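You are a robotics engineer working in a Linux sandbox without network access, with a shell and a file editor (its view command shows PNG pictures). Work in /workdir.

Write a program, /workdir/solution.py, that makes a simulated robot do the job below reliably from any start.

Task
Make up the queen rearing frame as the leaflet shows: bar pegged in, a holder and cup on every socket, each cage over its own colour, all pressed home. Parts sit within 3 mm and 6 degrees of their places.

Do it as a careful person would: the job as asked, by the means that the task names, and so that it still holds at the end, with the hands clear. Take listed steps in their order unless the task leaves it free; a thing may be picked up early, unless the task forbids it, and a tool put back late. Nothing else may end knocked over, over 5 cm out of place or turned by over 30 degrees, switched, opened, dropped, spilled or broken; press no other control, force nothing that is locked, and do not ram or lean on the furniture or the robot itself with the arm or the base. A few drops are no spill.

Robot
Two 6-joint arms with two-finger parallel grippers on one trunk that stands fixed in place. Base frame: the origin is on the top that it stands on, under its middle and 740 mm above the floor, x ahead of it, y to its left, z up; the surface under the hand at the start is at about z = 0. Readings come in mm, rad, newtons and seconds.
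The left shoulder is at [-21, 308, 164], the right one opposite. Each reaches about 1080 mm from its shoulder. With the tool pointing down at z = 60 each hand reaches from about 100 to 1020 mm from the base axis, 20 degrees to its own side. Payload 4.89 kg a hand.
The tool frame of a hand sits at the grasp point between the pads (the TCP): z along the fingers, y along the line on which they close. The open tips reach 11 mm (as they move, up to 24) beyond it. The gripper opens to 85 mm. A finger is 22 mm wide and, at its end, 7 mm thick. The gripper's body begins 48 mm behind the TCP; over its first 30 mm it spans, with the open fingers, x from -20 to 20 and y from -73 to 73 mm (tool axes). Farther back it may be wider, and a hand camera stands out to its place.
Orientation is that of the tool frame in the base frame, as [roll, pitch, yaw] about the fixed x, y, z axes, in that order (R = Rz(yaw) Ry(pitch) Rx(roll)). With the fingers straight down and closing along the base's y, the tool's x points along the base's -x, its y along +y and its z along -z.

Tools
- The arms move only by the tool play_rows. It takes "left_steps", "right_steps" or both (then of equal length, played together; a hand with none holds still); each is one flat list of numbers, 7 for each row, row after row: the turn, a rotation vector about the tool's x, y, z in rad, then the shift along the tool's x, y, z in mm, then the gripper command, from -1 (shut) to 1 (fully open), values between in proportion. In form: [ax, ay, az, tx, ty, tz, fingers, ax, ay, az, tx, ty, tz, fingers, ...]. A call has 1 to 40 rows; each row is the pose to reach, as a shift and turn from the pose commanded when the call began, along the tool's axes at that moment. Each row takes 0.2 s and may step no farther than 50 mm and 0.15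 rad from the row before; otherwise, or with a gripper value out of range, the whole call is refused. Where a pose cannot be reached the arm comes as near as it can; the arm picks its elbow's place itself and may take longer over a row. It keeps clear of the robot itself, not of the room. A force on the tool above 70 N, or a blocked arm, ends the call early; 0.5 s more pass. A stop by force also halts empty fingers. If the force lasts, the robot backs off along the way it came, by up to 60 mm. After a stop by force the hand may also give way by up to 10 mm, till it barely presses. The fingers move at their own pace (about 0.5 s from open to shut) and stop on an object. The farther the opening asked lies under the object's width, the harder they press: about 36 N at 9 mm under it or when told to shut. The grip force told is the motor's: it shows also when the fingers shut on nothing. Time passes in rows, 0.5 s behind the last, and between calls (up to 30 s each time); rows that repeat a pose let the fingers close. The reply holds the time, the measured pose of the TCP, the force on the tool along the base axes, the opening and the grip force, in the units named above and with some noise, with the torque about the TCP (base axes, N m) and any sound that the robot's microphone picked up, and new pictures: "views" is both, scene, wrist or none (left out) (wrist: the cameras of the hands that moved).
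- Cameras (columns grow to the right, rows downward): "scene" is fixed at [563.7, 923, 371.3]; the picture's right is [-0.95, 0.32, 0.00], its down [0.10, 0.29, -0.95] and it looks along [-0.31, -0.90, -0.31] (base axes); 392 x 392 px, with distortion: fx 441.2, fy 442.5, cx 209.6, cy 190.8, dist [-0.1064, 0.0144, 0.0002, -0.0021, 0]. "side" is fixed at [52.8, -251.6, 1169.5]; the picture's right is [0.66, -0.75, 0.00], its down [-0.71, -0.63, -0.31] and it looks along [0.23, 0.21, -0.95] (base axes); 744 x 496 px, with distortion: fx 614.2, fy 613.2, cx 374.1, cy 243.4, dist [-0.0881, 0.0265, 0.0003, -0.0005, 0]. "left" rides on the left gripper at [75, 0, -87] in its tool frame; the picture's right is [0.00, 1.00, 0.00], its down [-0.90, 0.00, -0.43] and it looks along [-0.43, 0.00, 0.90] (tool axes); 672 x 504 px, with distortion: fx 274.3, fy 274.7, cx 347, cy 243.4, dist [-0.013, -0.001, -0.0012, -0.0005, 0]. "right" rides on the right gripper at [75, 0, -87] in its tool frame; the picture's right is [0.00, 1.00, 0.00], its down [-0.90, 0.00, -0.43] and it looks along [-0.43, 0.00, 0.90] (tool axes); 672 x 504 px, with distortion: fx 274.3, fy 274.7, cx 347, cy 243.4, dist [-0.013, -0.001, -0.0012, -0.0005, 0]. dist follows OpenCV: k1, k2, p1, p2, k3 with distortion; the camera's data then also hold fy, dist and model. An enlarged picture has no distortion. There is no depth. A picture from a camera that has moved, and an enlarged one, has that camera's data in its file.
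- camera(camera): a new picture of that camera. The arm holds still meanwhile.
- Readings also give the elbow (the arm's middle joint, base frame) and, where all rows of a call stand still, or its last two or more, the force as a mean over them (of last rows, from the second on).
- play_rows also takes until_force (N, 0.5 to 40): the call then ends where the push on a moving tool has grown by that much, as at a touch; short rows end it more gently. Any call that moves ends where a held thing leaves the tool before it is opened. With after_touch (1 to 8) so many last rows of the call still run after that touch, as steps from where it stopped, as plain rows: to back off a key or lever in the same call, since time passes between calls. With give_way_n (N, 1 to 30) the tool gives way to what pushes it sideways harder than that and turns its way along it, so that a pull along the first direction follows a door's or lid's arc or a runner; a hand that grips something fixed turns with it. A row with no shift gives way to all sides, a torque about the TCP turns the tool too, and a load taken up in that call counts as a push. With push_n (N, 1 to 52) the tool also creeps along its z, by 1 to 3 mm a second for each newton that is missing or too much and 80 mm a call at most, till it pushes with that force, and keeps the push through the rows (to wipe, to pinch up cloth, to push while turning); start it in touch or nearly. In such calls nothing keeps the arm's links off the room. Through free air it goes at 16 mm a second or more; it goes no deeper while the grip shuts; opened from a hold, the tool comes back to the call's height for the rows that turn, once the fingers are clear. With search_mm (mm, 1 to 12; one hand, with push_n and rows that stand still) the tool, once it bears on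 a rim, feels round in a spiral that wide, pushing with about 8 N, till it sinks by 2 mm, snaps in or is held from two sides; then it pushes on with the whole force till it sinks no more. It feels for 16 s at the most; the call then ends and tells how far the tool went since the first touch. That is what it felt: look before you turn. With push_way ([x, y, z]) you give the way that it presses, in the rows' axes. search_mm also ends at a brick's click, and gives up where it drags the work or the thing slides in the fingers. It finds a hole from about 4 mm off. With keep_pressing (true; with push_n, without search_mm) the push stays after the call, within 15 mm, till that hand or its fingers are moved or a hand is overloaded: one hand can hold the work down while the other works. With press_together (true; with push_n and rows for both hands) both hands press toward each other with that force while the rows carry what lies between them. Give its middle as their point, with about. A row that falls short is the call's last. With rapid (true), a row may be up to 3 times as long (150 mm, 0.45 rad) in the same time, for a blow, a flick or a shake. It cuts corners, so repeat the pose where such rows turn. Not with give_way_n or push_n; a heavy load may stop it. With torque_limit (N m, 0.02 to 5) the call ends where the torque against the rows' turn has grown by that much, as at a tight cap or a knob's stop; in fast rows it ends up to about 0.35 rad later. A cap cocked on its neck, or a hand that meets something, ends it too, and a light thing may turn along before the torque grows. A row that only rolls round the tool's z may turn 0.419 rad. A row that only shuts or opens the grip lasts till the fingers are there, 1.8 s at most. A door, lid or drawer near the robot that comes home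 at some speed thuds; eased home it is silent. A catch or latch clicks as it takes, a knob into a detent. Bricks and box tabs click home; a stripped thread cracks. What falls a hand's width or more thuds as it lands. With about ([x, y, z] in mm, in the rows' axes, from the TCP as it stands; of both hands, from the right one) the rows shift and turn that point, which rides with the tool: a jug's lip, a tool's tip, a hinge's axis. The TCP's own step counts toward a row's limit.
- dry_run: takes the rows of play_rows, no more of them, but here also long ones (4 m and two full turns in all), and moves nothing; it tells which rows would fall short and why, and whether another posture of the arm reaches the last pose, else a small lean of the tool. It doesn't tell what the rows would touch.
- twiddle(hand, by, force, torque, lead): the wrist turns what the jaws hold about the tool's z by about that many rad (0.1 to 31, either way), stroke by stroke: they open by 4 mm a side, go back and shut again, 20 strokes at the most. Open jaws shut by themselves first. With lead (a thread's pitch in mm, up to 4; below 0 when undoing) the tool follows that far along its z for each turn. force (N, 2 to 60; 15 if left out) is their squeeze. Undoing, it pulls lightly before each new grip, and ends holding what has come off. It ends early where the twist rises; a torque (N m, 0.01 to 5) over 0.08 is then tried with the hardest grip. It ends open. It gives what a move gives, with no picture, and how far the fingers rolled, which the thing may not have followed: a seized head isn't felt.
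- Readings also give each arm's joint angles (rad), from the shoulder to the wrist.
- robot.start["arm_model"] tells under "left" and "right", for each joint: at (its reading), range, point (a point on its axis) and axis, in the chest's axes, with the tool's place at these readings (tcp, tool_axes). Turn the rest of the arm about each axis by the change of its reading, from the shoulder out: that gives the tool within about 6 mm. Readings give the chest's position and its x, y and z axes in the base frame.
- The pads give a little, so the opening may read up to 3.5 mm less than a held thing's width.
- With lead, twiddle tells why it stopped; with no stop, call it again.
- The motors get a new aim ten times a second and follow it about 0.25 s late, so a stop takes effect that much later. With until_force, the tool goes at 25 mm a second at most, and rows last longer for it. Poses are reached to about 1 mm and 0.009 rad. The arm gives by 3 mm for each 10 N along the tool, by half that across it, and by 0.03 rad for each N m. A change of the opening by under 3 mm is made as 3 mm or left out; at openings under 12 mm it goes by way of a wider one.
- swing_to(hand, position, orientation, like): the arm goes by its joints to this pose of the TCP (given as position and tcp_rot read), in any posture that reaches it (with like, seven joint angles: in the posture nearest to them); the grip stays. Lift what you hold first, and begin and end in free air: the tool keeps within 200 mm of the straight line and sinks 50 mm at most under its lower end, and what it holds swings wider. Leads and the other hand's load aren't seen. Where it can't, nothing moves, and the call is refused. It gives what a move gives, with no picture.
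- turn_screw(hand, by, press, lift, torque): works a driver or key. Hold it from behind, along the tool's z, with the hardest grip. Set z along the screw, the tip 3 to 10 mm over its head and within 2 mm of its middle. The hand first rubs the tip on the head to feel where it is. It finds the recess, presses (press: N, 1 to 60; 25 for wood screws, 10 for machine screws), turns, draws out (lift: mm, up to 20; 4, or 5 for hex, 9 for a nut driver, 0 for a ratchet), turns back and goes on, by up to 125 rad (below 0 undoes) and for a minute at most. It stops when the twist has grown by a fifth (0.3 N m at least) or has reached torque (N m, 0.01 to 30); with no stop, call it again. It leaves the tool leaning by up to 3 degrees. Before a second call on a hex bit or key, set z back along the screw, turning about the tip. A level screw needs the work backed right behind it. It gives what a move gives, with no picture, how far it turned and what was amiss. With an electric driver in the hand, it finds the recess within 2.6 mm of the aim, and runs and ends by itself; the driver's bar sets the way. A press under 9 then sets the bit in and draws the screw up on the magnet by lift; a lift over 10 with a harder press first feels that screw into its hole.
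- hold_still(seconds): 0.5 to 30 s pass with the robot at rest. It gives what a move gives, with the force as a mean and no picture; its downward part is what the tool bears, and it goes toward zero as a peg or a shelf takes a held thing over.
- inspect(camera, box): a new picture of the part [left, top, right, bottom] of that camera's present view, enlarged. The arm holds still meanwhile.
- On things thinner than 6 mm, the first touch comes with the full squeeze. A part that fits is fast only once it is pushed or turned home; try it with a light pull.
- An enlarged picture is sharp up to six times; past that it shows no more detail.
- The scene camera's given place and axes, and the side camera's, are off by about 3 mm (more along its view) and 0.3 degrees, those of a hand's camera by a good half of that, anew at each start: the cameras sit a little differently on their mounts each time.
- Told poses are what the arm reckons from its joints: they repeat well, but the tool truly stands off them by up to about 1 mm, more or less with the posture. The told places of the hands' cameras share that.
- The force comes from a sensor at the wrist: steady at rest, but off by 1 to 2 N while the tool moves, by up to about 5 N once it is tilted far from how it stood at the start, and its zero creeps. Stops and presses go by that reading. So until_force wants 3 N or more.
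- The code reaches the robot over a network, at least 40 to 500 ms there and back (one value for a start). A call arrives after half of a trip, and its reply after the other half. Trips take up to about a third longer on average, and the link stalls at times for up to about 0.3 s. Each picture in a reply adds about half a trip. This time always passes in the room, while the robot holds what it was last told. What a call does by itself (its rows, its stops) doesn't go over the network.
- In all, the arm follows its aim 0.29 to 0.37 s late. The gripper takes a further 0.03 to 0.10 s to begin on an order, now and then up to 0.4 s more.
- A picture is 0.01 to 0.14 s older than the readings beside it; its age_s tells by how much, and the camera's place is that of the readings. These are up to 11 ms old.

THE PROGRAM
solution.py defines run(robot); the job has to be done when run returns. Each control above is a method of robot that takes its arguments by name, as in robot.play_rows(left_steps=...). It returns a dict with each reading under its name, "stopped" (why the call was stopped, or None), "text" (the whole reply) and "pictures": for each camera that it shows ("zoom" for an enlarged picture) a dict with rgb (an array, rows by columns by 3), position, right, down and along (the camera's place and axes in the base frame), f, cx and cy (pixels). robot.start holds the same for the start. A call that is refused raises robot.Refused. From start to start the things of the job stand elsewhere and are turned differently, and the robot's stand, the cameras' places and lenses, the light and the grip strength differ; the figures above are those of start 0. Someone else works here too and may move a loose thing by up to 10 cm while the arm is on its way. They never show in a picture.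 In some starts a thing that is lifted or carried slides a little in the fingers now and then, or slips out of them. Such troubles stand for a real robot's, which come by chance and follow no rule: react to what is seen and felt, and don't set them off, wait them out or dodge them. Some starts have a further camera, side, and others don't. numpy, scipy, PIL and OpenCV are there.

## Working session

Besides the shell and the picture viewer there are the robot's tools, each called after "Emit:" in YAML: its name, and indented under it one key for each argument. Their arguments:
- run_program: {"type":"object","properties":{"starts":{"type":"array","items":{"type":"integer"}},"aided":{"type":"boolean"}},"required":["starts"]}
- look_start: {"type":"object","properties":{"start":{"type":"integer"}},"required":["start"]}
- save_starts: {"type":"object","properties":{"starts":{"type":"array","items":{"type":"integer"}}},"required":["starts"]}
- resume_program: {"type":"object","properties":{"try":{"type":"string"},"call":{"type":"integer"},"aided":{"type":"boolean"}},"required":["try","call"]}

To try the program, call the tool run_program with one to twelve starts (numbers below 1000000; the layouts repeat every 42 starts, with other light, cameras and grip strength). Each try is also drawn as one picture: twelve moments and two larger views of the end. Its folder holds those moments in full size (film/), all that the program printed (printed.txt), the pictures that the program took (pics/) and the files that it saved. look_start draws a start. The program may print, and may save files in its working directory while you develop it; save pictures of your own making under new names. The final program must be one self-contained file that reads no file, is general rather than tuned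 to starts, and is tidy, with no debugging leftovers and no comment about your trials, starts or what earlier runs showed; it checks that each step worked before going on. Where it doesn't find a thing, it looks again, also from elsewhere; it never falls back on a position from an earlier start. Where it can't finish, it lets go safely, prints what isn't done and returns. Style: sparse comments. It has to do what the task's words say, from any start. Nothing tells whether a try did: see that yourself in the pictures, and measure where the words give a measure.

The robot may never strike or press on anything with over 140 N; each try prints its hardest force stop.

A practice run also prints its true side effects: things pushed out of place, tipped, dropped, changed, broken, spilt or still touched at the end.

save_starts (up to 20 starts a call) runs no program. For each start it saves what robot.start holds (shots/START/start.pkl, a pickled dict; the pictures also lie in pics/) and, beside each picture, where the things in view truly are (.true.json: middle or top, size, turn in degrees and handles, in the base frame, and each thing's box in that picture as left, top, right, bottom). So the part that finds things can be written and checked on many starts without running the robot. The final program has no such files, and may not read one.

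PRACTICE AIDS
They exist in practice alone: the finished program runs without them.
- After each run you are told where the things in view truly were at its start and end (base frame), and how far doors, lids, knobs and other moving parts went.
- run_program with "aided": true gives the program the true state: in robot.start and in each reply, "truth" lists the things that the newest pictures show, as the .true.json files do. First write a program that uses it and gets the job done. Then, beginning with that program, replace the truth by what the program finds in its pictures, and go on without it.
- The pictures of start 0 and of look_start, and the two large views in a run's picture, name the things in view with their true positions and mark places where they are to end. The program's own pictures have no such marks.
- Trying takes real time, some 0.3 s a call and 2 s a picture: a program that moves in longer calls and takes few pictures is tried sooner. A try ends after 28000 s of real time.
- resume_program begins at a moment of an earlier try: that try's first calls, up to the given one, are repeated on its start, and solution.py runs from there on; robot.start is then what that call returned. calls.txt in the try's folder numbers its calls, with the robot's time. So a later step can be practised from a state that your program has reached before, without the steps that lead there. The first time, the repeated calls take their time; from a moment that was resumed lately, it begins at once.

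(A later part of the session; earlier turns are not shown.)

```bash
cd /workdir; mkdir -p tmp; cat > tmp/tab.py <<'E'
import json,glob,pickle,os
import numpy as np
for s in range(70):
    if not os.path.exists(f'shots/{s}/start.pkl'): continue
    d=pickle.load(open(f'shots/{s}/start.pkl','rb'))
    th={}
    for f in glob.glob(f'shots/{s}/pics/*.true.json'):
        for t in json.load(open(f))['things']:
            th[(t['name'],tuple(t['centre']))]=t
    print('==',s,list(d['pictures']),d['left_position'],d['right_position'],d['chest position'])
    for n in ['rearing frame','cell bar','locking peg','cup holder','cell cup','queen cage']:
        print('  ',n,[(*[int(x) for x in t['centre']],int(t['yaw']),t['tilt']) for (k,_),t in th.items() if k==n], {tuple(t['size']) for (k,_),t in th.items() if k==n} if n in('rearing frame','cell bar') else '')
    o={k for k,_ in th}-set(['rearing frame','cell bar','locking peg','cup holder','cell cup','queen cage'])
    if o: print(o)
E
python3 tmp/tab.py | cut -c1-200 | head -330
```

```text
== 0 ['scene', 'right', 'left', 'side'] [472.7, -45.8, 270.3] [521.4, -543.0, 272.2] [-0.2, -0.1, 164.1]
   rearing frame [(426, 26, 41, -93, 0)] {(274.0, 120.0, 82.0)}
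   cell bar [(465, 335, 19, -90, 0)] {(264.0, 20.0, 22.0)}
   locking peg [(359, 218, 15, -66, 0), (363, 399, 15, 93, 0)] 
   cup holder [(298, 412, 16, 66, 90), (178, 407, 8, -113, 90), (293, 257, 16, 12, 90), (219, 232, 8, -172, 89)] 
   cell cup [(363, -285, 17, 75, 0), (495, -372, 17, -14, 0), (418, -333, 17, 64, 0), (397, -287, 17, 36, 0), (339, -169, 17, -104, 0)] 
   queen cage [(498, -259, 20, -166, 90), (222, -428, 11, -124, 90), (501, -167, 20, -99, 89)] 
== 1 ['scene', 'right', 'left', 'side'] [560.9, -7.4, 313.9] [499.7, -486.1, 269.1] [0.0, -0.0, 164.0]
   rearing frame [(303, 99, 41, 178, 0)] {(274.0, 120.0, 82.0)}
   cell bar [(465, 335, 19, -90, 0)] {(264.0, 20.0, 22.0)}
   locking peg [(390, 456, 15, -12, 0), (398, 253, 15, -114, 0)] 
   cup holder [(196, 455, 8, -108, 90), (298, 460, 16, -85, 90), (271, 323, 16, -63, 90), (107, 272, 8, 95, 90)] 
   cell cup [(532, -318, 9, 76, 0), (308, -155, 17, 164, 0), (390, -411, 17, -118, 0), (470, -267, 17, 113, 0), (533, -212, 9, -53, 0)] 
   queen cage [(394, -360, 20, -107, 90), (339, -339, 20, -60, 90), (486, -40, 12, 152, 90)] 
== 2 ['scene', 'right', 'left', 'side'] [541.3, 148.4, 276.1] [652.1, -456.9, 272.2] [-0.0, -0.1, 163.9]
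   rearing frame [(309, 125, 41, 41, 0)] {(274.0, 120.0, 82.0)}
   cell bar [(465, 435, 19, -90, 0)] {(264.0, 20.0, 22.0)}
   locking peg [(357, 347, 15, -149, 0), (351, 588, 10, -32, 21)] 
   cup holder [(212, 558, 8, 175, 90), (228, 517, 11, 134, 111), (247, 385, 16, 36, 90), (255, 420, 16, 115, 90)] 
   cell cup [(474, -174, 17, 72, 0), (495, -98, 17, 115, 0), (352, -323, 9, -143, 0), (534, -184, 9, -128, 0), (375, -112, 17, 22, 0)] 
   queen cage [(481, -298, 20, 166, 90), (488, -132, 20, -118, 90), (363, -64, 20, -139, 90)] 
== 3 ['scene', 'right', 'left', 'side'] [560.9, -28.1, 305.7] [307.5, -780.3, 310.8] [0.1, -0.1, 164.0]
   rearing frame [(365, -65, 41, 158, 0)] {(274.0, 120.0, 82.0)}
   cell bar [(465, 235, 19, -90, 0)] {(264.0, 20.0, 22.0)}
   locking peg [(376, 234, 15, -111, 0), (339, 183, 15, -78, 0)] 
   cup holder [(96, 287, 8, -119, 90), (288, 308, 16, 14, 90), (176, 75, 8, -93, 90), (241, 134, 16, 139, 90)] 
   cell cup [(421, -348, 17, -32, 0), (418, -467, 17, 27, 0), (463, -414, 17, 161, 0), (463, -482, 17, 159, 0), (443, -516, 17, -120, 0)] 
   queen cage [(312, -418, 20, -58, 89), (339, -327, 20, 133, 89), (443, -265, 20, -175, 90)] 
== 4 ['scene', 'right', 'left', 'side'] [542.8, 142.0, 341.3] [523.3, -360.0, 351.1] [0.1, 0.1, 163.9]
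   rearing frame [(346, 68, 41, 175, 0)] {(274.0, 120.0, 82.0)}
   cell bar [(465, 435, 19, -90, 0)] {(264.0, 20.0, 22.0)}
   locking peg [(382, 569, 15, 33, 0), (402, 461, 15, -76, 0)] 
   cup holder [(176, 491, 8, 1, 90), (247, 570, 16, -11, 90), (251, 369, 16, 18, 90), (246, 280, 8, -83, 90)] 
   cell cup [(504, -274, 17, -110, 0), (467, -298, 17, -131, 0), (353, -216, 17, 139, 0), (344, -58, 17, 117, 0), (424, -139, 17, 7, 0)] 
   queen cage [(415, -292, 20, 46, 90), (373, -174, 20, 143, 89), (461, -68, 20, 159, 90)] 
== 5 ['scene', 'right', 'left', 'side'] [386.3, -38.0, 327.0] [448.1, -543.8, 319.7] [0.2, -0.1, 163.9]
   rearing frame [(374, 2, 41, -150, 0)] {(274.0, 120.0, 82.0)}
   cell bar [(462, 345, 19, -91, 0)] {(264.0, 20.0, 22.0)}
   locking peg [(405, 407, 15, -6, 0), (340, 490, 15, 42, 0)] 
   cup holder [(207, 348, 8, 75, 90), (213, 458, 11, 166, 180), (243, 153, 8, -133, 90), (234, 345, 16, -58, 90)] 
   cell cup [(401, -242, 17, -135, 0), (389, -403, 17, 172, 0), (393, -372, 17, 54, 0), (342, -259, 17, -25, 0), (340, -201, 17, -90, 0)] 
   queen cage [(527, -386, 20, -14, 90), (385, -312, 20, -175, 90), (400, -174, 20, -152, 90)] 
== 6 ['scene', 'right', 'left', 'side'] [414.6, 627.0, 353.7] [562.4, -328.1, 261.5] [0.2, 0.1, 164.1]
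   rearing frame [(370, 124, 41, -87, 0)] {(274.0, 120.0, 82.0)}
   cell bar [(465, 435, 19, -90, 0)] {(264.0, 20.0, 22.0)}
   locking peg [(532, 413, 15, -97, 0), (416, 560, 15, 35, 0)] 
   cup holder [(237, 515, 16, 175, 90), (277, 508, 16, -56, 90), (179, 433, 8, -172, 90), (248, 356, 16, -111, 90)] 
   cell cup [(309, -156, 17, -110, 0), (494, -211, 17, 138, 0), (493, -266, 17, -11, 0), (402, -228, 17, -112, 0), (464, -95, 17, -7, 0)] 
   queen cage [(363, -205, 20, 66, 90), (379, -315, 19, 124, 90), (490, 182, 12, -101, 90)] 
== 7 ['scene', 'right', 'left', 'side'] [471.6, -56.2, 293.8] [512.1, -578.6, 324.2] [-0.2, -0.0, 164.1]
   rearing frame [(370, 30, 41, -90, 0)] {(274.0, 120.0, 82.0)}
   cell bar [(487, 379, 19, 98, 0)] {(264.0, 20.0, 22.0)}
   locking peg [(334, 391, 15, -26, 0), (342, 225, 15, 24, 0)] 
   cup holder [(169, 352, 8, 136, 90), (186, 435, 8, -66, 90), (226, 327, 8, -140, 90), (190, 161, 8, 118, 90)] 
   cell cup [(502, -346, 17, 56, 0), (304, -319, 17, -153, 0), (339, -250, 17, -163, 0), (372, -210, 17, -122, 0), (490, -252, 17, 111, 0)] 
   queen cage [(522, -306, 20, 4, 90), (444, -293, 20, 30, 90), (436, -135, 20, 115, 90)] 
== 8 ['scene', 'right', 'left', 'side'] [387.6, -25.4, 339.7] [521.0, -509.4, 254.4] [0.2, -0.1, 163.9]
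   rearing frame [(254, -15, 41, 11, 0)] {(274.0, 120.0, 82.0)}
   cell bar [(449, 297, 19, 86, 0)] {(264.0, 20.0, 22.0)}
   locking peg [(370, 446, 15, 180, 0), (307, 209, 15, -18, 0)] 
   cup holder [(210, 468, 16, -5, 90), (173, 366, 8, 45, 90), (189, 299, 16, -54, 90), (109, 226, 8, 63, 90)] 
   cell cup [(324, -223, 17, 116, 0), (503, -291, 9, 78, 180), (457, -326, 17, -34, 0), (447, -276, 17, 116, 0), (549, -225, 9, 71, 0)] 
   queen cage [(318, -343, 20, 175, 89), (520, -214, 12, -156, 90), (446, -54, 12, 72, 90)] 
== 9 ['scene', 'right', 'left', 'side'] [474.0, -31.7, 254.2] [489.7, -580.2, 357.4] [-0.1, -0.0, 164.0]
   rearing frame [(336, 10, 41, -17, 0)] {(274.0, 120.0, 82.0)}
   cell bar [(465, 335, 19, -90, 0)] {(264.0, 20.0, 22.0)}
   locking peg [(338, 439, 15, 119, 0), (431, 276, 15, 175, 0)] 
   cup holder [(179, 371, 8, -73, 90), (251, 408, 16, 14, 90), (221, 259, 11, 163, 180), (150, 254, 8, -152, 90)] 
   cell cup [(500, -381, 17, 109, 0), (405, -238, 17, -145, 0), (490, -461, 9, 13, 180), (327, -127, 9, 94, 0), (466, -259, 17, -46, 0)] 
   queen cage [(355, -266, 20, -56, 89), (511, -338, 19, -57, 90), (460, -152, 19, -172, 90)] 
== 10 ['scene', 'right', 'left', 'side'] [546.1, 128.1, 268.0] [509.8, -390.1, 319.0] [0.1, 0.1, 163.9]
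   rearing frame [(328, 158, 41, 178, 0)] {(274.0, 120.0, 82.0)}
   cell bar [(527, 525, 19, 106, 10)] {(264.0, 20.0, 22.0)}
   locking peg [(368, 556, 15, 170, 0), (427, 368, 15, 39, 0)] 
   cup holder [(246, 569, 16, 83, 90), (283, 457, 16, -162, 90), (194, 319, 8, 167, 90), (249, 359, 16, 7, 90)] 
   cell cup [(308, -3, 6, -1, 90), (364, -183, 17, -78, 0), (387, -221, 17, 43, 0), (321, -311, 17, 124, 0), (493, -323, 9, -32, 0)] 
   queen cage [(428, -297, 20, 160, 90), (517, -223, 20, 117, 90), (356, -85, 20, 88, 90)] 
== 11 ['scene', 'right', 'left', 'side'] [385.8, -49.2, 304.6] [463.2, -488.8, 349.7] [0.1, 0.1, 164.1]
   rearing frame [(367, 21, 41, -89, 0)] {(274.0, 120.0, 82.0)}
   cell bar [(470, 439, 19, 81, 0)] {(264.0, 20.0, 22.0)}
   locking peg [(365, 436, 15, 91, 0), (416, 252, 15, 91, 0)] 
   cup holder [(278, 462, 16, -91, 90), (178, 389, 8, -117, 90), (179, 255, 8, -147, 90), (257, 198, 16, -94, 90)] 
   cell cup [(489, -197, 17, -138, 0), (324, -151, 17, 94, 0), (518, -240, 17, -25, 0), (308, -414, 17, 64, 0), (373, -342, 17, 21, 0)] 
   queen cage [(537, -342, 17, -92, 82), (358, -304, 20, 65, 90), (489, 0, 12, 139, 90)] 
== 12 ['scene', 'right', 'left', 'side'] [587.6, 617.5, 305.4] [527.4, -349.2, 325.7] [0.0, 0.0, 164.1]
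   rearing frame [(369, 121, 41, 176, 0)] {(274.0, 120.0, 82.0)}
   cell bar [(531, 503, 18, -76, 11)] {(264.0, 20.0, 22.0)}
   locking peg [(365, 364, 15, 180, 0), (350, 553, 15, -85, 0)] 
   cup holder [(258, 544, 16, -45, 90), (175, 492, 8, -152, 90), (261, 273, 11, -92, 180), (272, 426, 16, -43, 90)] 
   cell cup [(351, -56, 17, -162, 0), (570, -149, 6, 119, 90), (311, -107, 17, 67, 0), (462, -206, 17, 98, 0), (385, -245, 17, -167, 0)] 
   queen cage [(497, -363, 12, 121, 90), (501, -202, 20, 175, 89), (403, -77, 20, 148, 90)] 
== 13 ['scene', 'right', 'left', 'side'] [385.5, -46.8, 350.3] [339.3, -498.5, 270.9] [0.1, -0.1, 163.9]
   rearing frame [(379, -78, 41, -90, 0)] {(274.0, 120.0, 82.0)}
   cell bar [(528, 214, 19, -176, 3)] {(264.0, 20.0, 22.0)}
   locking peg [(412, 351, 15, 126, 0), (407, 281, 15, 153, 0)] 
   cup holder [(130, 274, 8, -48, 90), (180, 253, 8, -160, 90), (191, 57, 8, -42, 90), (246, 110, 16, 28, 90)] 
   cell cup [(487, -322, 17, 170, 0), (361, -317, 17, -113, 0), (327, -264, 17, 162, 0), (500, -373, 17, -6, 0), (363, -379, 17, 29, 0)] 
   queen cage [(471, -446, 20, 74, 90), (404, -443, 20, 140, 90), (488, -106, 12, 44, 90)] 
== 14 ['scene', 'right', 'left', 'side'] [438.0, 582.8, 424.0] [493.2, -378.5, 295.1] [-0.1, -0.1, 164.0]
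   rearing frame [(344, 138, 41, 86, 0)] {(274.0, 120.0, 82.0)}
   cell bar [(509, 436, 19, -3, 0)] {(264.0, 20.0, 22.0)}
   locking peg [(265, 591, 10, -12, 18), (339, 505, 15, 145, 0)] 
   cup holder [(253, 518, 16, -123, 90), (189, 505, 8, -149, 90), (192, 415, 8, -155, 90), (188, 251, 8, 124, 90)] 
   cell cup [(503, -188, 17, 58, 0), (374, -102, 17, -13, 0), (336, -28, 9, 160, 0), (333, -194, 17, -118, 0), (513, -241, 17, -179, 0)] 
   queen cage [(363, -128, 20, 25, 90), (211, -367, 12, 49, 90), (455, -19, 17, 30, 99)] 
== 15 ['scene', 'right', 'left', 'side'] [560.6, -13.5, 306.1] [307.4, -780.1, 285.2] [0.1, 0.0, 163.9]
   rearing frame [(300, -67, 41, -39, 0)] {(274.0, 120.0, 82.0)}
   cell bar [(518, 324, 19, -72, 0)] {(264.0, 20.0, 22.0)}
   locking peg [(291, 398, 9, 2, 15), (392, 236, 15, 1, 0)] 
   cup holder [(256, 257, 16, -123, 90), (108, 282, 8, -122, 90), (150, 143, 8, -167, 90), (206, 157, 8, -65, 90)] 
   cell cup [(310, -457, 17, -118, 0), (476, -481, 17, 105, 0), (454, -393, 17, 168, 0), (510, -505, 17, 152, 0), (408, -370, 17, -44, 0)] 
   queen cage [(339, -525, 17, -3, 80), (498, -398, 20, 92, 89), (497, -40, 12, 81, 90)] 
== 16 ['scene', 'right', 'left', 'side'] [560.7, 24.8, 361.0] [556.5, -486.5, 342.5] [-0.0, 0.0, 164.0]
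   rearing frame [(309, 38, 41, 18, 0)] {(274.0, 120.0, 82.0)}
   cell bar [(492, 432, 19, 83, 0)] {(264.0, 20.0, 22.0)}
   locking peg [(315, 332, 15, -32, 0), (382, 446, 15, 47, 0)] 
   cup holder [(220, 427, 8, -164, 89), (168, 357, 8, -36, 90), (221, 280, 11, 171, 0), (247, 233, 16, 97, 90)] 
   cell cup [(331, -151, 17, -173, 0), (352, -211, 17, -65, 0), (480, -231, 17, -50, 0), (494, -403, 17, 149, 0), (426, -298, 17, 115, 0)] 
   queen cage [(361, -261, 20, 152, 90), (410, -409, 19, -171, 90), (337, -104, 16, -14, 97)] 
== 17 ['scene', 'right', 'left', 'side'] [536.9, 162.5, 261.2] [478.0, -361.7, 277.6] [-0.0, -0.0, 163.9]
   rearing frame [(374, 149, 41, -3, 0)] {(274.0, 120.0, 82.0)}
   cell bar [(490, 388, 19, -100, 0)] {(264.0, 20.0, 22.0)}
   locking peg [(384, 518, 15, 170, 0), (360, 414, 15, -87, 0)] 
   cup holder [(188, 537, 8, -145, 90), (272, 558, 16, 72, 90), (211, 357, 8, 132, 90), (257, 433, 16, -46, 90)] 
   cell cup [(396, -103, 17, -166, 0), (323, -293, 17, 92, 0), (356, -198, 17, -125, 0), (334, -28, 9, -84, 0), (330, -240, 17, -87, 0)] 
   queen cage [(509, -208, 20, -1, 90), (432, -304, 20, 156, 90), (498, -84, 20, 173, 90)] 
== 18 ['scene', 'right', 'left', 'side'] [554.0, 88.7, 360.9] [626.6, -424.0, 313.9] [-0.0, -0.1, 164.0]
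   rearing frame [(370, 130, 41, -90, 0)] {(274.0, 120.0, 82.0)}
   cell bar [(521, 508, 19, -91, 0)] {(264.0, 20.0, 22.0)}
   locking peg [(416, 445, 15, -70, 0), (480, 353, 15, 92, 0)] 
   cup holder [(174, 466, 8, 14, 90), (192, 548, 8, 158, 90), (180, 326, 8, 45, 90), (260, 264, 8, -48, 90)] 
   cell cup [(479, -182, 17, 22, 0), (471, -124, 17, 137, 0), (467, -96, 17, 168, 0), (488, -255, 17, 68, 0), (505, -306, 17, -164, 0)] 
   queen cage [(397, -212, 20, 24, 90), (389, -324, 18, -161, 101), (491, 69, 12, -25, 90)] 
== 19 ['scene', 'right', 'left', 'side'] [559.9, 31.5, 328.3] [418.5, -519.5, 291.1] [-0.2, -0.1, 164.1]
   rearing frame [(371, 33, 41, -88, 0)] {(274.0, 120.0, 82.0)}
   cell bar [(464, 385, 19, -102, 0)] {(264.0, 20.0, 22.0)}
   locking peg [(343, 419, 15, 48, 0), (270, 494, 9, -37, 19)] 
   cup holder [(168, 373, 8, 8, 90), (290, 385, 19, -90, 0), (219, 154, 8, 42, 90), (265, 244, 16, -25, 90)] 
   cell cup [(369, -355, 17, -116, 0), (440, -283, 17, 77, 0), (415, -317, 17, -169, 0), (313, -402, 17, 89, 0), (378, -264, 17, 61, 0)] 
   queen cage [(500, -396, 20, -86, 90), (382, -300, 20, -86, 90), (487, 46, 12, 71, 90)] 
== 20 ['scene', 'right', 'left', 'side'] [456.0, 476.6, 342.6] [491.6, -505.9, 348.2] [-0.2, 0.1, 164.1]
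   rearing frame [(357, 133, 41, -89, 0)] {(274.0, 120.0, 82.0)}
   cell bar [(432, 547, 19, -91, 0)] {(264.0, 20.0, 22.0)}
   locking peg [(348, 362, 15, 147, 0), (513, 503, 15, 162, 0)] 
   cup holder [(264, 528, 16, -33, 90), (142, 496, 8, -173, 90), (253, 421, 16, -101, 90), (212, 255, 8, 67, 90)] 
   cell cup [(399, -119, 17, 176, 0), (346, -200, 17, 35, 0), (410, -241, 17, 147, 0), (396, -200, 17, 27, 0), (370, -288, 17, 88, 0)] 
   queen cage [(347, -110, 20, 27, 90), (233, -307, 19, 105, 89), (483, 64, 12, -152, 90)] 
== 21 ['scene', 'right', 'left', 'side'] [560.4, -26.9, 332.5] [432.0, -492.8, 264.2] [-0.1, -0.0, 164.1]
   rearing frame [(357, -69, 41, -91, 0)] {(274.0, 120.0, 82.0)}
   cell bar [(465, 235, 19, -90, 0)] {(264.0, 20.0, 22.0)}
   locking peg [(389, 356, 15, -134, 0), (516, 216, 15, -128, 0)] 
   cup holder [(240, 262, 16, 52, 90), (135, 275, 8, -115, 90), (245, 168, 16, 0, 90), (264, 127, 16, 76, 90)] 
   cell cup [(343, -354, 17, -10, 0), (440, -362, 17, 33, 0), (500, -441, 17, 32, 0), (468, -369, 17, -76, 0), (507, -498, 17, -85, 0)] 
   queen cage [(383, -491, 19, -178, 90), (455, -438, 20, 123, 89), (484, -184, 12, 11, 90)] 
== 22 ['scene', 'right', 'left', 'side'] [561.0, -7.2, 328.3] [478.1, -527.8, 353.8] [-0.1, 0.0, 164.0]
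   rearing frame [(347, -87, 41, -178, 0)] {(274.0, 120.0, 82.0)}
   cell bar [(480, 154, 19, -89, 0)] {(264.0, 20.0, 22.0)}
   locking peg [(536, 245, 7, -168, 0), (415, 234, 15, -33, 0)] 
   cup holder [(257, 313, 16, -42, 90), (85, 295, 8, 86, 90), (118, 80, 8, 160, 90), (165, 93, 8, 127, 90)] 
   cell cup [(477, -362, 17, 158, 0), (398, -456, 17, -129, 0), (385, -522, 9, 175, 0), (469, -332, 17, -48, 0), (433, -302, 17, 35, 0)] 
   queen cage [(383, -404, 20, -151, 89), (527, -420, 19, 64, 89), (445, -205, 16, 25, 83)] 
== 23 ['scene', 'right', 'left', 'side'] [388.6, -3.6, 352.8] [317.6, -791.8, 312.9] [0.2, -0.1, 164.0]
   rearing frame [(328, -94, 41, 172, 0)] {(274.0, 120.0, 82.0)}
   cell bar [(489, 325, 19, -13, 0)] {(264.0, 20.0, 22.0)}
   locking peg [(320, 179, 15, -4, 0), (426, 171, 15, -4, 0)] 
   cup holder [(149, 260, 8, 2, 90), (255, 341, 16, -43, 90), (244, 108, 16, -117, 90), (150, 119, 8, 121, 90)] 
   cell cup [(457, -511, 17, -161, 0), (493, -421, 17, -34, 0), (338, -500, 17, -30, 0), (385, -410, 17, 11, 0), (505, -486, 17, 92, 0)] 
   queen cage [(512, -366, 19, 158, 90), (437, -355, 20, -104, 90), (493, -275, 20, -75, 90)] 
== 24 ['scene', 'right', 'left', 'side'] [467.1, -86.2, 314.7] [470.5, -485.5, 281.8] [0.0, -0.1, 164.1]
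   rearing frame [(376, -79, 41, -90, 0)] {(274.0, 120.0, 82.0)}
   cell bar [(487, 239, 19, 80, 0)] {(264.0, 20.0, 22.0)}
   locking peg [(331, 292, 15, -3, 0), (331, 168, 15, -166, 0)] 
   cup holder [(99, 269, 8, 105, 90), (251, 309, 16, 36, 90), (258, 245, 16, 163, 90), (242, 170, 16, -25, 90)] 
   cell cup [(303, -449, 17, -178, 1), (324, -519, 17, -36, 0), (508, -500, 17, 100, 0), (341, -380, 17, -129, 0), (320, -424, 17, 92, 1)] 
   queen cage [(469, -506, 20, 110, 90), (437, -459, 20, 140, 90), (481, -246, 20, 108, 105)] 
== 25 ['scene', 'right', 'left', 'side'] [559.0, -51.2, 312.1] [464.4, -478.0, 336.4] [0.0, 0.1, 164.0]
   rearing frame [(317, -115, 41, 163, 0)] {(274.0, 120.0, 82.0)}
   cell bar [(404, 182, 19, -90, 0)] {(264.0, 20.0, 22.0)}
   locking peg [(336, 287, 15, -45, 0), (350, 164, 15, -179, 0)] 
   cup holder [(182, 283, 16, 179, 90), (85, 265, 8, 2, 90), (240, 11, 8, -18, 90), (231, 54, 16, -95, 90)] 
   cell cup [(321, -413, 17, 73, 0), (388, -457, 17, 168, 0), (297, -320, 17, 114, 0), (458, -396, 17, 50, 0), (451, -530, 17, 15, 0)] 
   queen cage [(306, -555, 20, -11, 90), (252, -293, 20, -159, 90), (380, -286, 20, 15, 90)] 
== 27 ['scene', 'right', 'left', 'side'] [386.1, -43.2, 336.1] [517.1, -621.1, 297.3] [-0.0, -0.0, 164.0]
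   rearing frame [(379, -64, 41, -93, 0)] {(274.0, 120.0, 82.0)}
   cell bar [(457, 292, 19, 87, 0)] {(264.0, 20.0, 22.0)}
   locking peg [(361, 302, 15, -160, 0), (411, 315, 15, 3, 0)] 
   cup holder [(297, 206, 16, -99, 89), (132, 267, 8, -8, 90), (120, 124, 8, 176, 90), (179, 75, 8, 66, 90)] 
   cell cup [(517, -484, 17, 119, 0), (367, -522, 9, -85, 0), (440, -383, 17, 4, 0), (515, -525, 9, -131, 0), (374, -317, 17, 126, 0)] 
   queen cage [(384, -458, 20, 131, 90), (337, -258, 19, -159, 90), (386, -277, 20, 4, 89)] 
== 28 ['scene', 'right', 'left', 'side'] [466.1, -89.2, 291.7] [507.3, -602.7, 263.0] [-0.1, 0.0, 164.2]
   rearing frame [(311, -58, 41, 148, 0)] {(274.0, 120.0, 82.0)}
   cell bar [(442, 344, 19, 14, 0)] {(264.0, 20.0, 22.0)}
   locking peg [(404, 201, 15, 28, 0), (509, 171, 15, -79, 0)] 
   cup holder [(155, 261, 8, 101, 90), (255, 329, 16, 78, 90), (257, 142, 16, 50, 90), (209, 199, 8, 124, 89)] 
   cell cup [(472, -523, 9, -72, 0), (358, -476, 17, 15, 0), (464, -340, 17, -136, 0), (340, -291, 17, -158, 0), (367, -323, 17, 85, 0)] 
   queen cage [(368, -189, 12, -136, 89), (490, -416, 20, -116, 90), (395, -286, 20, -178, 89)] 
== 29 ['scene', 'right', 'left', 'side'] [560.4, -25.1, 304.6] [292.9, -767.8, 326.8] [-0.1, 0.1, 163.9]
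   rearing frame [(320, -120, 41, -90, 0)] {(274.0, 120.0, 82.0)}
   cell bar [(441, 292, 19, 62, 0)] {(264.0, 20.0, 22.0)}
   locking peg [(258, 103, 17, 39, 3), (421, 120, 15, 116, 0)] 
   cup holder [(65, 275, 8, -32, 90), (188, 6, 8, 149, 90), (194, 178, 16, 180, 90)] 
   cell cup [(252, -359, 17, -67, 0), (325, -451, 17, -14, 0), (288, -356, 17, 90, 0), (417, -441, 17, 57, 0), (297, -417, 17, -39, 0)] 
   queen cage [(277, -554, 20, 3, 90), (460, -368, 20, 176, 90), (422, -151, 12, 89, 90), (275, -501, 20, -13, 90)] 
== 30 ['scene', 'right', 'left', 'side'] [522.6, 688.8, 357.5] [649.1, -432.0, 331.3] [-0.1, 0.2, 164.1]
   rearing frame [(318, 129, 41, 139, 0)] {(274.0, 120.0, 82.0)}
   cell bar [(465, 435, 19, -90, 0)] {(264.0, 20.0, 22.0)}
   locking peg [(389, 418, 15, 51, 0), (402, 524, 15, -6, 0)] 
   cup holder [(300, 465, 16, 160, 90), (275, 416, 16, 116, 90)] 
   cell cup [(522, -287, 17, 150, 0)] 
   queen cage [(476, -314, 20, -14, 90), (382, -160, 20, 107, 90), (403, -50, 20, -19, 90), (471, -161, 20, -105, 90), (500, -117, 20, 132, 90)] 
== 31 ['scene', 'right', 'left', 'side'] [386.5, -42.8, 304.2] [434.0, -480.2, 311.4] [0.1, 0.1, 164.0]
   rearing frame [(353, 23, 41, 44, 0)] {(274.0, 120.0, 82.0)}
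   cell bar [(468, 349, 19, -171, 0)] {(264.0, 20.0, 22.0)}
   locking peg [(350, 472, 12, 125, 90), (438, 290, 15, -107, 0)] 
   cup holder [(261, 415, 16, -48, 90), (244, 352, 16, -8, 90), (116, 263, 8, 106, 90), (278, 267, 16, 35, 90)] 
   cell cup [(339, -362, 17, -152, 0), (311, -151, 17, -7, 0), (309, -407, 17, -85, 0), (413, -447, 9, -33, 180), (416, -324, 17, 92, 0)] 
   queen cage [(467, -271, 20, -44, 90), (389, -377, 20, 140, 90), (372, -183, 20, -129, 90)] 
== 32 ['scene', 'right', 'left', 'side'] [543.6, 139.3, 345.8] [573.3, -396.6, 346.6] [-0.0, 0.1, 164.0]
   rearing frame [(348, 155, 41, 161, 0)] {(274.0, 120.0, 82.0)}
   cell bar [(506, 385, 19, 10, 0)] {(264.0, 20.0, 22.0)}
   locking peg [(532, 520, 7, 5, 0), (544, 452, 10, -81, 17)] 
   cup holder [(250, 524, 16, 39, 90), (176, 484, 8, 76, 90), (201, 457, 8, -16, 89), (246, 327, 16, -30, 90)] 
   cell cup [(316, -36, 17, -37, 0), (414, -310, 17, -91, 0), (332, -293, 17, -151, 0), (302, -167, 17, -54, 0), (373, -291, 17, 42, 0)] 
   queen cage [(381, -127, 20, -118, 89), (464, -215, 20, -105, 90), (496, -24, 17, 30, 100)] 
== 33 ['scene', 'right', 'left', 'side'] [560.9, -8.5, 339.4] [298.7, -772.3, 358.4] [-0.0, 0.1, 164.0]
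   rearing frame [(337, -67, 41, -90, 0)] {(274.0, 120.0, 82.0)}
   cell bar [(315, 374, 19, 2, 0)] {(264.0, 20.0, 22.0)}
   locking peg [(399, 173, 15, 114, 0), (392, 305, 15, -46, 0)] 
   cup holder [(128, 314, 11, 176, 112), (44, 262, 8, 58, 90), (32, 84, 8, 133, 90), (35, 174, 8, 120, 90)] 
   cell cup [(349, -544, 9, 128, 180), (324, -364, 17, -171, 0), (265, -346, 17, 169, 0), (416, -455, 17, -51, 0), (303, -319, 17, 92, 0)] 
   queen cage [(368, -374, 20, -143, 90), (269, -449, 20, -82, 90), (406, -246, 19, 98, 90)] 
== 34 ['scene', 'right', 'left', 'side'] [530.7, 181.3, 291.5] [575.0, -294.9, 317.8] [0.1, 0.1, 164.3]
   rearing frame [(370, 130, 41, -90, 0)] {(274.0, 120.0, 82.0)}
   cell bar [(521, 489, 19, 56, 0)] {(264.0, 20.0, 22.0)}
   locking peg [(325, 534, 15, 154, 0), (354, 333, 15, -178, 0)] 
   cup holder [(238, 486, 16, 94, 90), (213, 571, 8, -149, 90), (243, 355, 16, -14, 90), (209, 273, 8, 71, 90)] 
   cell cup [(338, -124, 17, 59, 0), (553, -263, 6, 89, 90), (368, -189, 17, -79, 0), (395, -113, 17, -52, 0), (307, -82, 17, 128, 1)] 
   queen cage [(486, -281, 20, -159, 90), (518, -191, 20, 20, 90), (485, 115, 12, -32, 90)] 
== 35 ['scene', 'right', 'left', 'side'] [556.3, 72.3, 333.1] [582.5, -422.9, 349.4] [0.1, -0.0, 164.0]
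   rearing frame [(308, 143, 41, 161, 0)] {(274.0, 120.0, 82.0)}
   cell bar [(513, 500, 19, -97, 0)] {(264.0, 20.0, 22.0)}
   locking peg [(367, 357, 15, -70, 0), (337, 416, 15, 139, 0)] 
   cup holder [(244, 521, 16, -57, 90), (219, 567, 11, -174, 180), (125, 287, 8, -28, 90), (283, 268, 8, 73, 90)] 
   cell cup [(510, -93, 17, -9, 0), (472, -175, 17, -52, 0), (349, -146, 17, -53, 0), (373, -222, 17, 41, 0), (520, -261, 17, -63, 0)] 
   queen cage [(305, -205, 20, -84, 89), (411, -389, 12, -46, 90), (405, 33, 12, -105, 90)] 
== 36 ['scene', 'right', 'left', 'side'] [383.7, -61.2, 304.0] [513.3, -622.4, 293.1] [0.0, 0.1, 163.8]
   rearing frame [(310, 39, 41, 26, 0)] {(274.0, 120.0, 82.0)}
   cell bar [(316, 372, 19, 90, 0)] {(264.0, 20.0, 22.0)}
   locking peg [(523, 331, 15, -51, 0), (436, 243, 15, 136, 0)] 
   cup holder [(240, 435, 16, -82, 90), (168, 361, 8, 45, 90), (287, 203, 16, 101, 90)] 
   cell cup [(475, -202, 17, -74, 0), (463, -245, 17, -73, 0), (355, -274, 17, -120, 0), (665, -230, 9, 170, 0), (388, -222, 17, -71, 0)] 
   queen cage [(454, -377, 20, 151, 90), (338, -348, 20, 96, 90), (475, -166, 20, -144, 90), (307, -476, 12, 61, 89)] 
== 37 ['scene', 'right', 'left', 'side'] [434.3, 588.2, 337.0] [540.1, -445.3, 348.3] [-0.1, 0.0, 164.0]
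   rearing frame [(412, 138, 41, -91, 0)] {(274.0, 120.0, 82.0)}
   cell bar [(392, 587, 11, -1, 0)] {(264.0, 20.0, 22.0)}
   locking peg [(523, 488, 15, -44, 0), (413, 429, 15, 146, 0)] 
   cup holder [(208, 529, 8, -32, 90), (192, 482, 8, 40, 90), (135, 293, 8, 26, 90), (253, 325, 16, 91, 90)] 
   cell cup [(378, -269, 17, 97, 0), (304, -148, 17, -117, 0), (339, -105, 17, -45, 0), (484, -295, 17, -131, 0), (240, -354, 6, 24, 90)] 
   queen cage [(482, -238, 20, 154, 90), (498, -180, 20, 153, 90), (371, -55, 20, 68, 90)] 
== 38 ['scene', 'right', 'left', 'side'] [536.2, 165.4, 352.6] [490.8, -270.9, 323.7] [-0.0, -0.0, 164.2]
   rearing frame [(355, 167, 41, 9, 0)] {(274.0, 120.0, 82.0)}
   cell bar [(518, 490, 19, -116, 0)] {(264.0, 20.0, 22.0)}
   locking peg [(407, 551, 15, 118, 0), (407, 371, 15, 153, 0)] 
   cup holder [(248, 498, 16, -105, 90), (173, 487, 8, 75, 90), (226, 355, 10, -175, 46), (256, 274, 8, 172, 90)] 
   cell cup [(278, -346, 6, 156, 90), (524, -302, 17, 116, 0), (480, -260, 17, -158, 0), (301, -259, 17, -60, 0), (491, -116, 17, -32, 0)] 
   queen cage [(366, -232, 20, -53, 89), (509, -179, 19, 96, 89), (463, -8, 16, 147, 98)] 
== 39 ['scene', 'right', 'left', 'side'] [548.2, 118.6, 257.3] [504.3, -245.5, 292.7] [-0.1, -0.1, 163.9]
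   rearing frame [(363, 171, 41, -178, 0)] {(274.0, 120.0, 82.0)}
   cell bar [(520, 511, 19, -112, 0)] {(264.0, 20.0, 22.0)}
   locking peg [(407, 448, 15, -69, 0), (343, 306, 15, -153, 0)] 
   cup holder [(157, 499, 8, -76, 90), (249, 522, 16, 44, 90), (272, 299, 16, 80, 90), (167, 320, 8, -30, 90)] 
   cell cup [(501, -227, 17, -177, 0), (304, -147, 17, 121, 0), (369, -107, 17, -152, 0), (496, -190, 17, -174, 0), (495, -260, 17, -165, 0)] 
   queen cage [(568, -373, 12, -39, 90), (340, -67, 20, -160, 90), (480, 41, 12, 20, 90)] 
== 40 ['scene', 'right', 'left', 'side'] [549.3, 114.6, 350.8] [582.7, -408.9, 280.7] [0.1, -0.0, 164.0]
   rearing frame [(299, 80, 41, -11, 0)] {(274.0, 120.0, 82.0)}
   cell bar [(465, 435, 19, -90, 0)] {(264.0, 20.0, 22.0)}
   locking peg [(425, 436, 15, 175, 0), (368, 544, 15, 143, 0)] 
   cup holder [(193, 544, 8, -64, 90), (237, 497, 16, 46, 90), (176, 360, 8, 178, 90), (265, 298, 16, -32, 89)] 
   cell cup [(301, -107, 17, -90, 0), (338, -29, 9, 141, 0), (344, -186, 17, 17, 0), (476, -278, 17, 73, 0), (381, -145, 17, 49, 0)] 
   queen cage [(366, -293, 20, -111, 90), (432, -197, 20, -62, 90), (484, 24, 12, -175, 90)] 
== 41 ['scene', 'right', 'left', 'side'] [467.4, 80.2, 359.1] [495.3, -390.7, 269.9] [0.1, 0.0, 164.2]
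   rearing frame [(310, 166, 41, 18, 0)] {(274.0, 120.0, 82.0)}
   cell bar [(479, 465, 19, 79, 0)] {(264.0, 20.0, 22.0)}
   locking peg [(349, 470, 15, -12, 0), (382, 366, 15, -77, 0)] 
   cup holder [(191, 501, 8, 87, 90), (265, 567, 16, 110, 90), (183, 291, 8, 4, 90), (196, 349, 8, -16, 89)] 
   cell cup [(362, -191, 17, -108, 0), (489, -92, 17, 145, 0), (374, -101, 17, -149, 0), (386, -250, 17, 110, 0), (348, -165, 17, -102, 0)] 
   queen cage [(479, -295, 20, 152, 89), (346, -309, 19, -66, 90), (487, 113, 12, -10, 90)] 
== 42 ['scene', 'right', 'left', 'side'] [386.6, -42.1, 360.3] [392.5, -518.3, 331.5] [0.0, 0.1, 164.2]
   rearing frame [(426, 26, 41, -93, 0)] {(274.0, 120.0, 82.0)}
   cell bar [(465, 335, 19, -90, 0)] {(264.0, 20.0, 22.0)}
   locking peg [(359, 218, 15, -66, 0), (363, 399, 15, 93, 0)] 
   cup holder [(298, 412, 16, 66, 90), (178, 407, 8, -113, 90), (293, 257, 16, 12, 90), (219, 232, 8, -172, 89)] 
   cell cup [(363, -285, 17, 75, 0), (495, -372, 17, -14, 0), (418, -333, 17, 64, 0), (397, -287, 17, 36, 0), (339, -169, 17, -104, 0)] 
   queen cage [(498, -259, 20, -166, 90), (222, -428, 11, -124, 90), (501, -167, 20, -99, 89)] 
== 43 ['scene', 'right', 'left', 'side'] [559.4, 28.1, 361.4] [553.3, -448.1, 361.3] [0.0, -0.1, 164.0]
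   rearing frame [(303, 99, 41, 178, 0)] {(274.0, 120.0, 82.0)}
   cell bar [(465, 335, 19, -90, 0)] {(264.0, 20.0, 22.0)}
   locking peg [(390, 456, 15, -12, 0), (398, 253, 15, -114, 0)] 
   cup holder [(196, 455, 8, -108, 90), (298, 460, 16, -85, 90), (271, 323, 16, -63, 90), (107, 272, 8, 95, 90)] 
   cell cup [(532, -318, 9, 76, 0), (308, -155, 17, 164, 0), (390, -411, 17, -118, 0), (470, -267, 17, 113, 0), (533, -212, 9, -53, 0)] 
   queen cage [(394, -360, 20, -107, 90), (339, -339, 20, -60, 90), (486, -40, 12, 152, 90)] 
```

```bash
cd /workdir; cat > tmp/mont.py <<'E'
import pickle,os,sys
import numpy as np, cv2
def mont(ss,cam,out,cols=3,sc=0.9):
    ims=[]
    for s in ss:
        if not os.path.exists(f'shots/{s}/start.pkl'): continue
        d=pickle.load(open(f'shots/{s}/start.pkl','rb'))
        im=cv2.resize(d['pictures'][cam]['rgb'][:,:,::-1].copy(),None,fx=sc,fy=sc,interpolation=cv2.INTER_AREA)
        cv2.putText(im,str(s),(5,25),0,0.9,(0,255,0),2); ims.append(im)
    while len(ims)%cols: ims.append(ims[0]*0)
    cv2.imwrite(out,np.vstack([np.hstack(ims[i:i+cols]) for i in range(0,len(ims),cols)]))
mont(range(2,11),'side','tmp/m1.png')
mont(range(11,20),'side','tmp/m2.png')
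mont(range(2,11),'left','tmp/m3.png')
E
python3 tmp/mont.py
```

```text
(no output)
```

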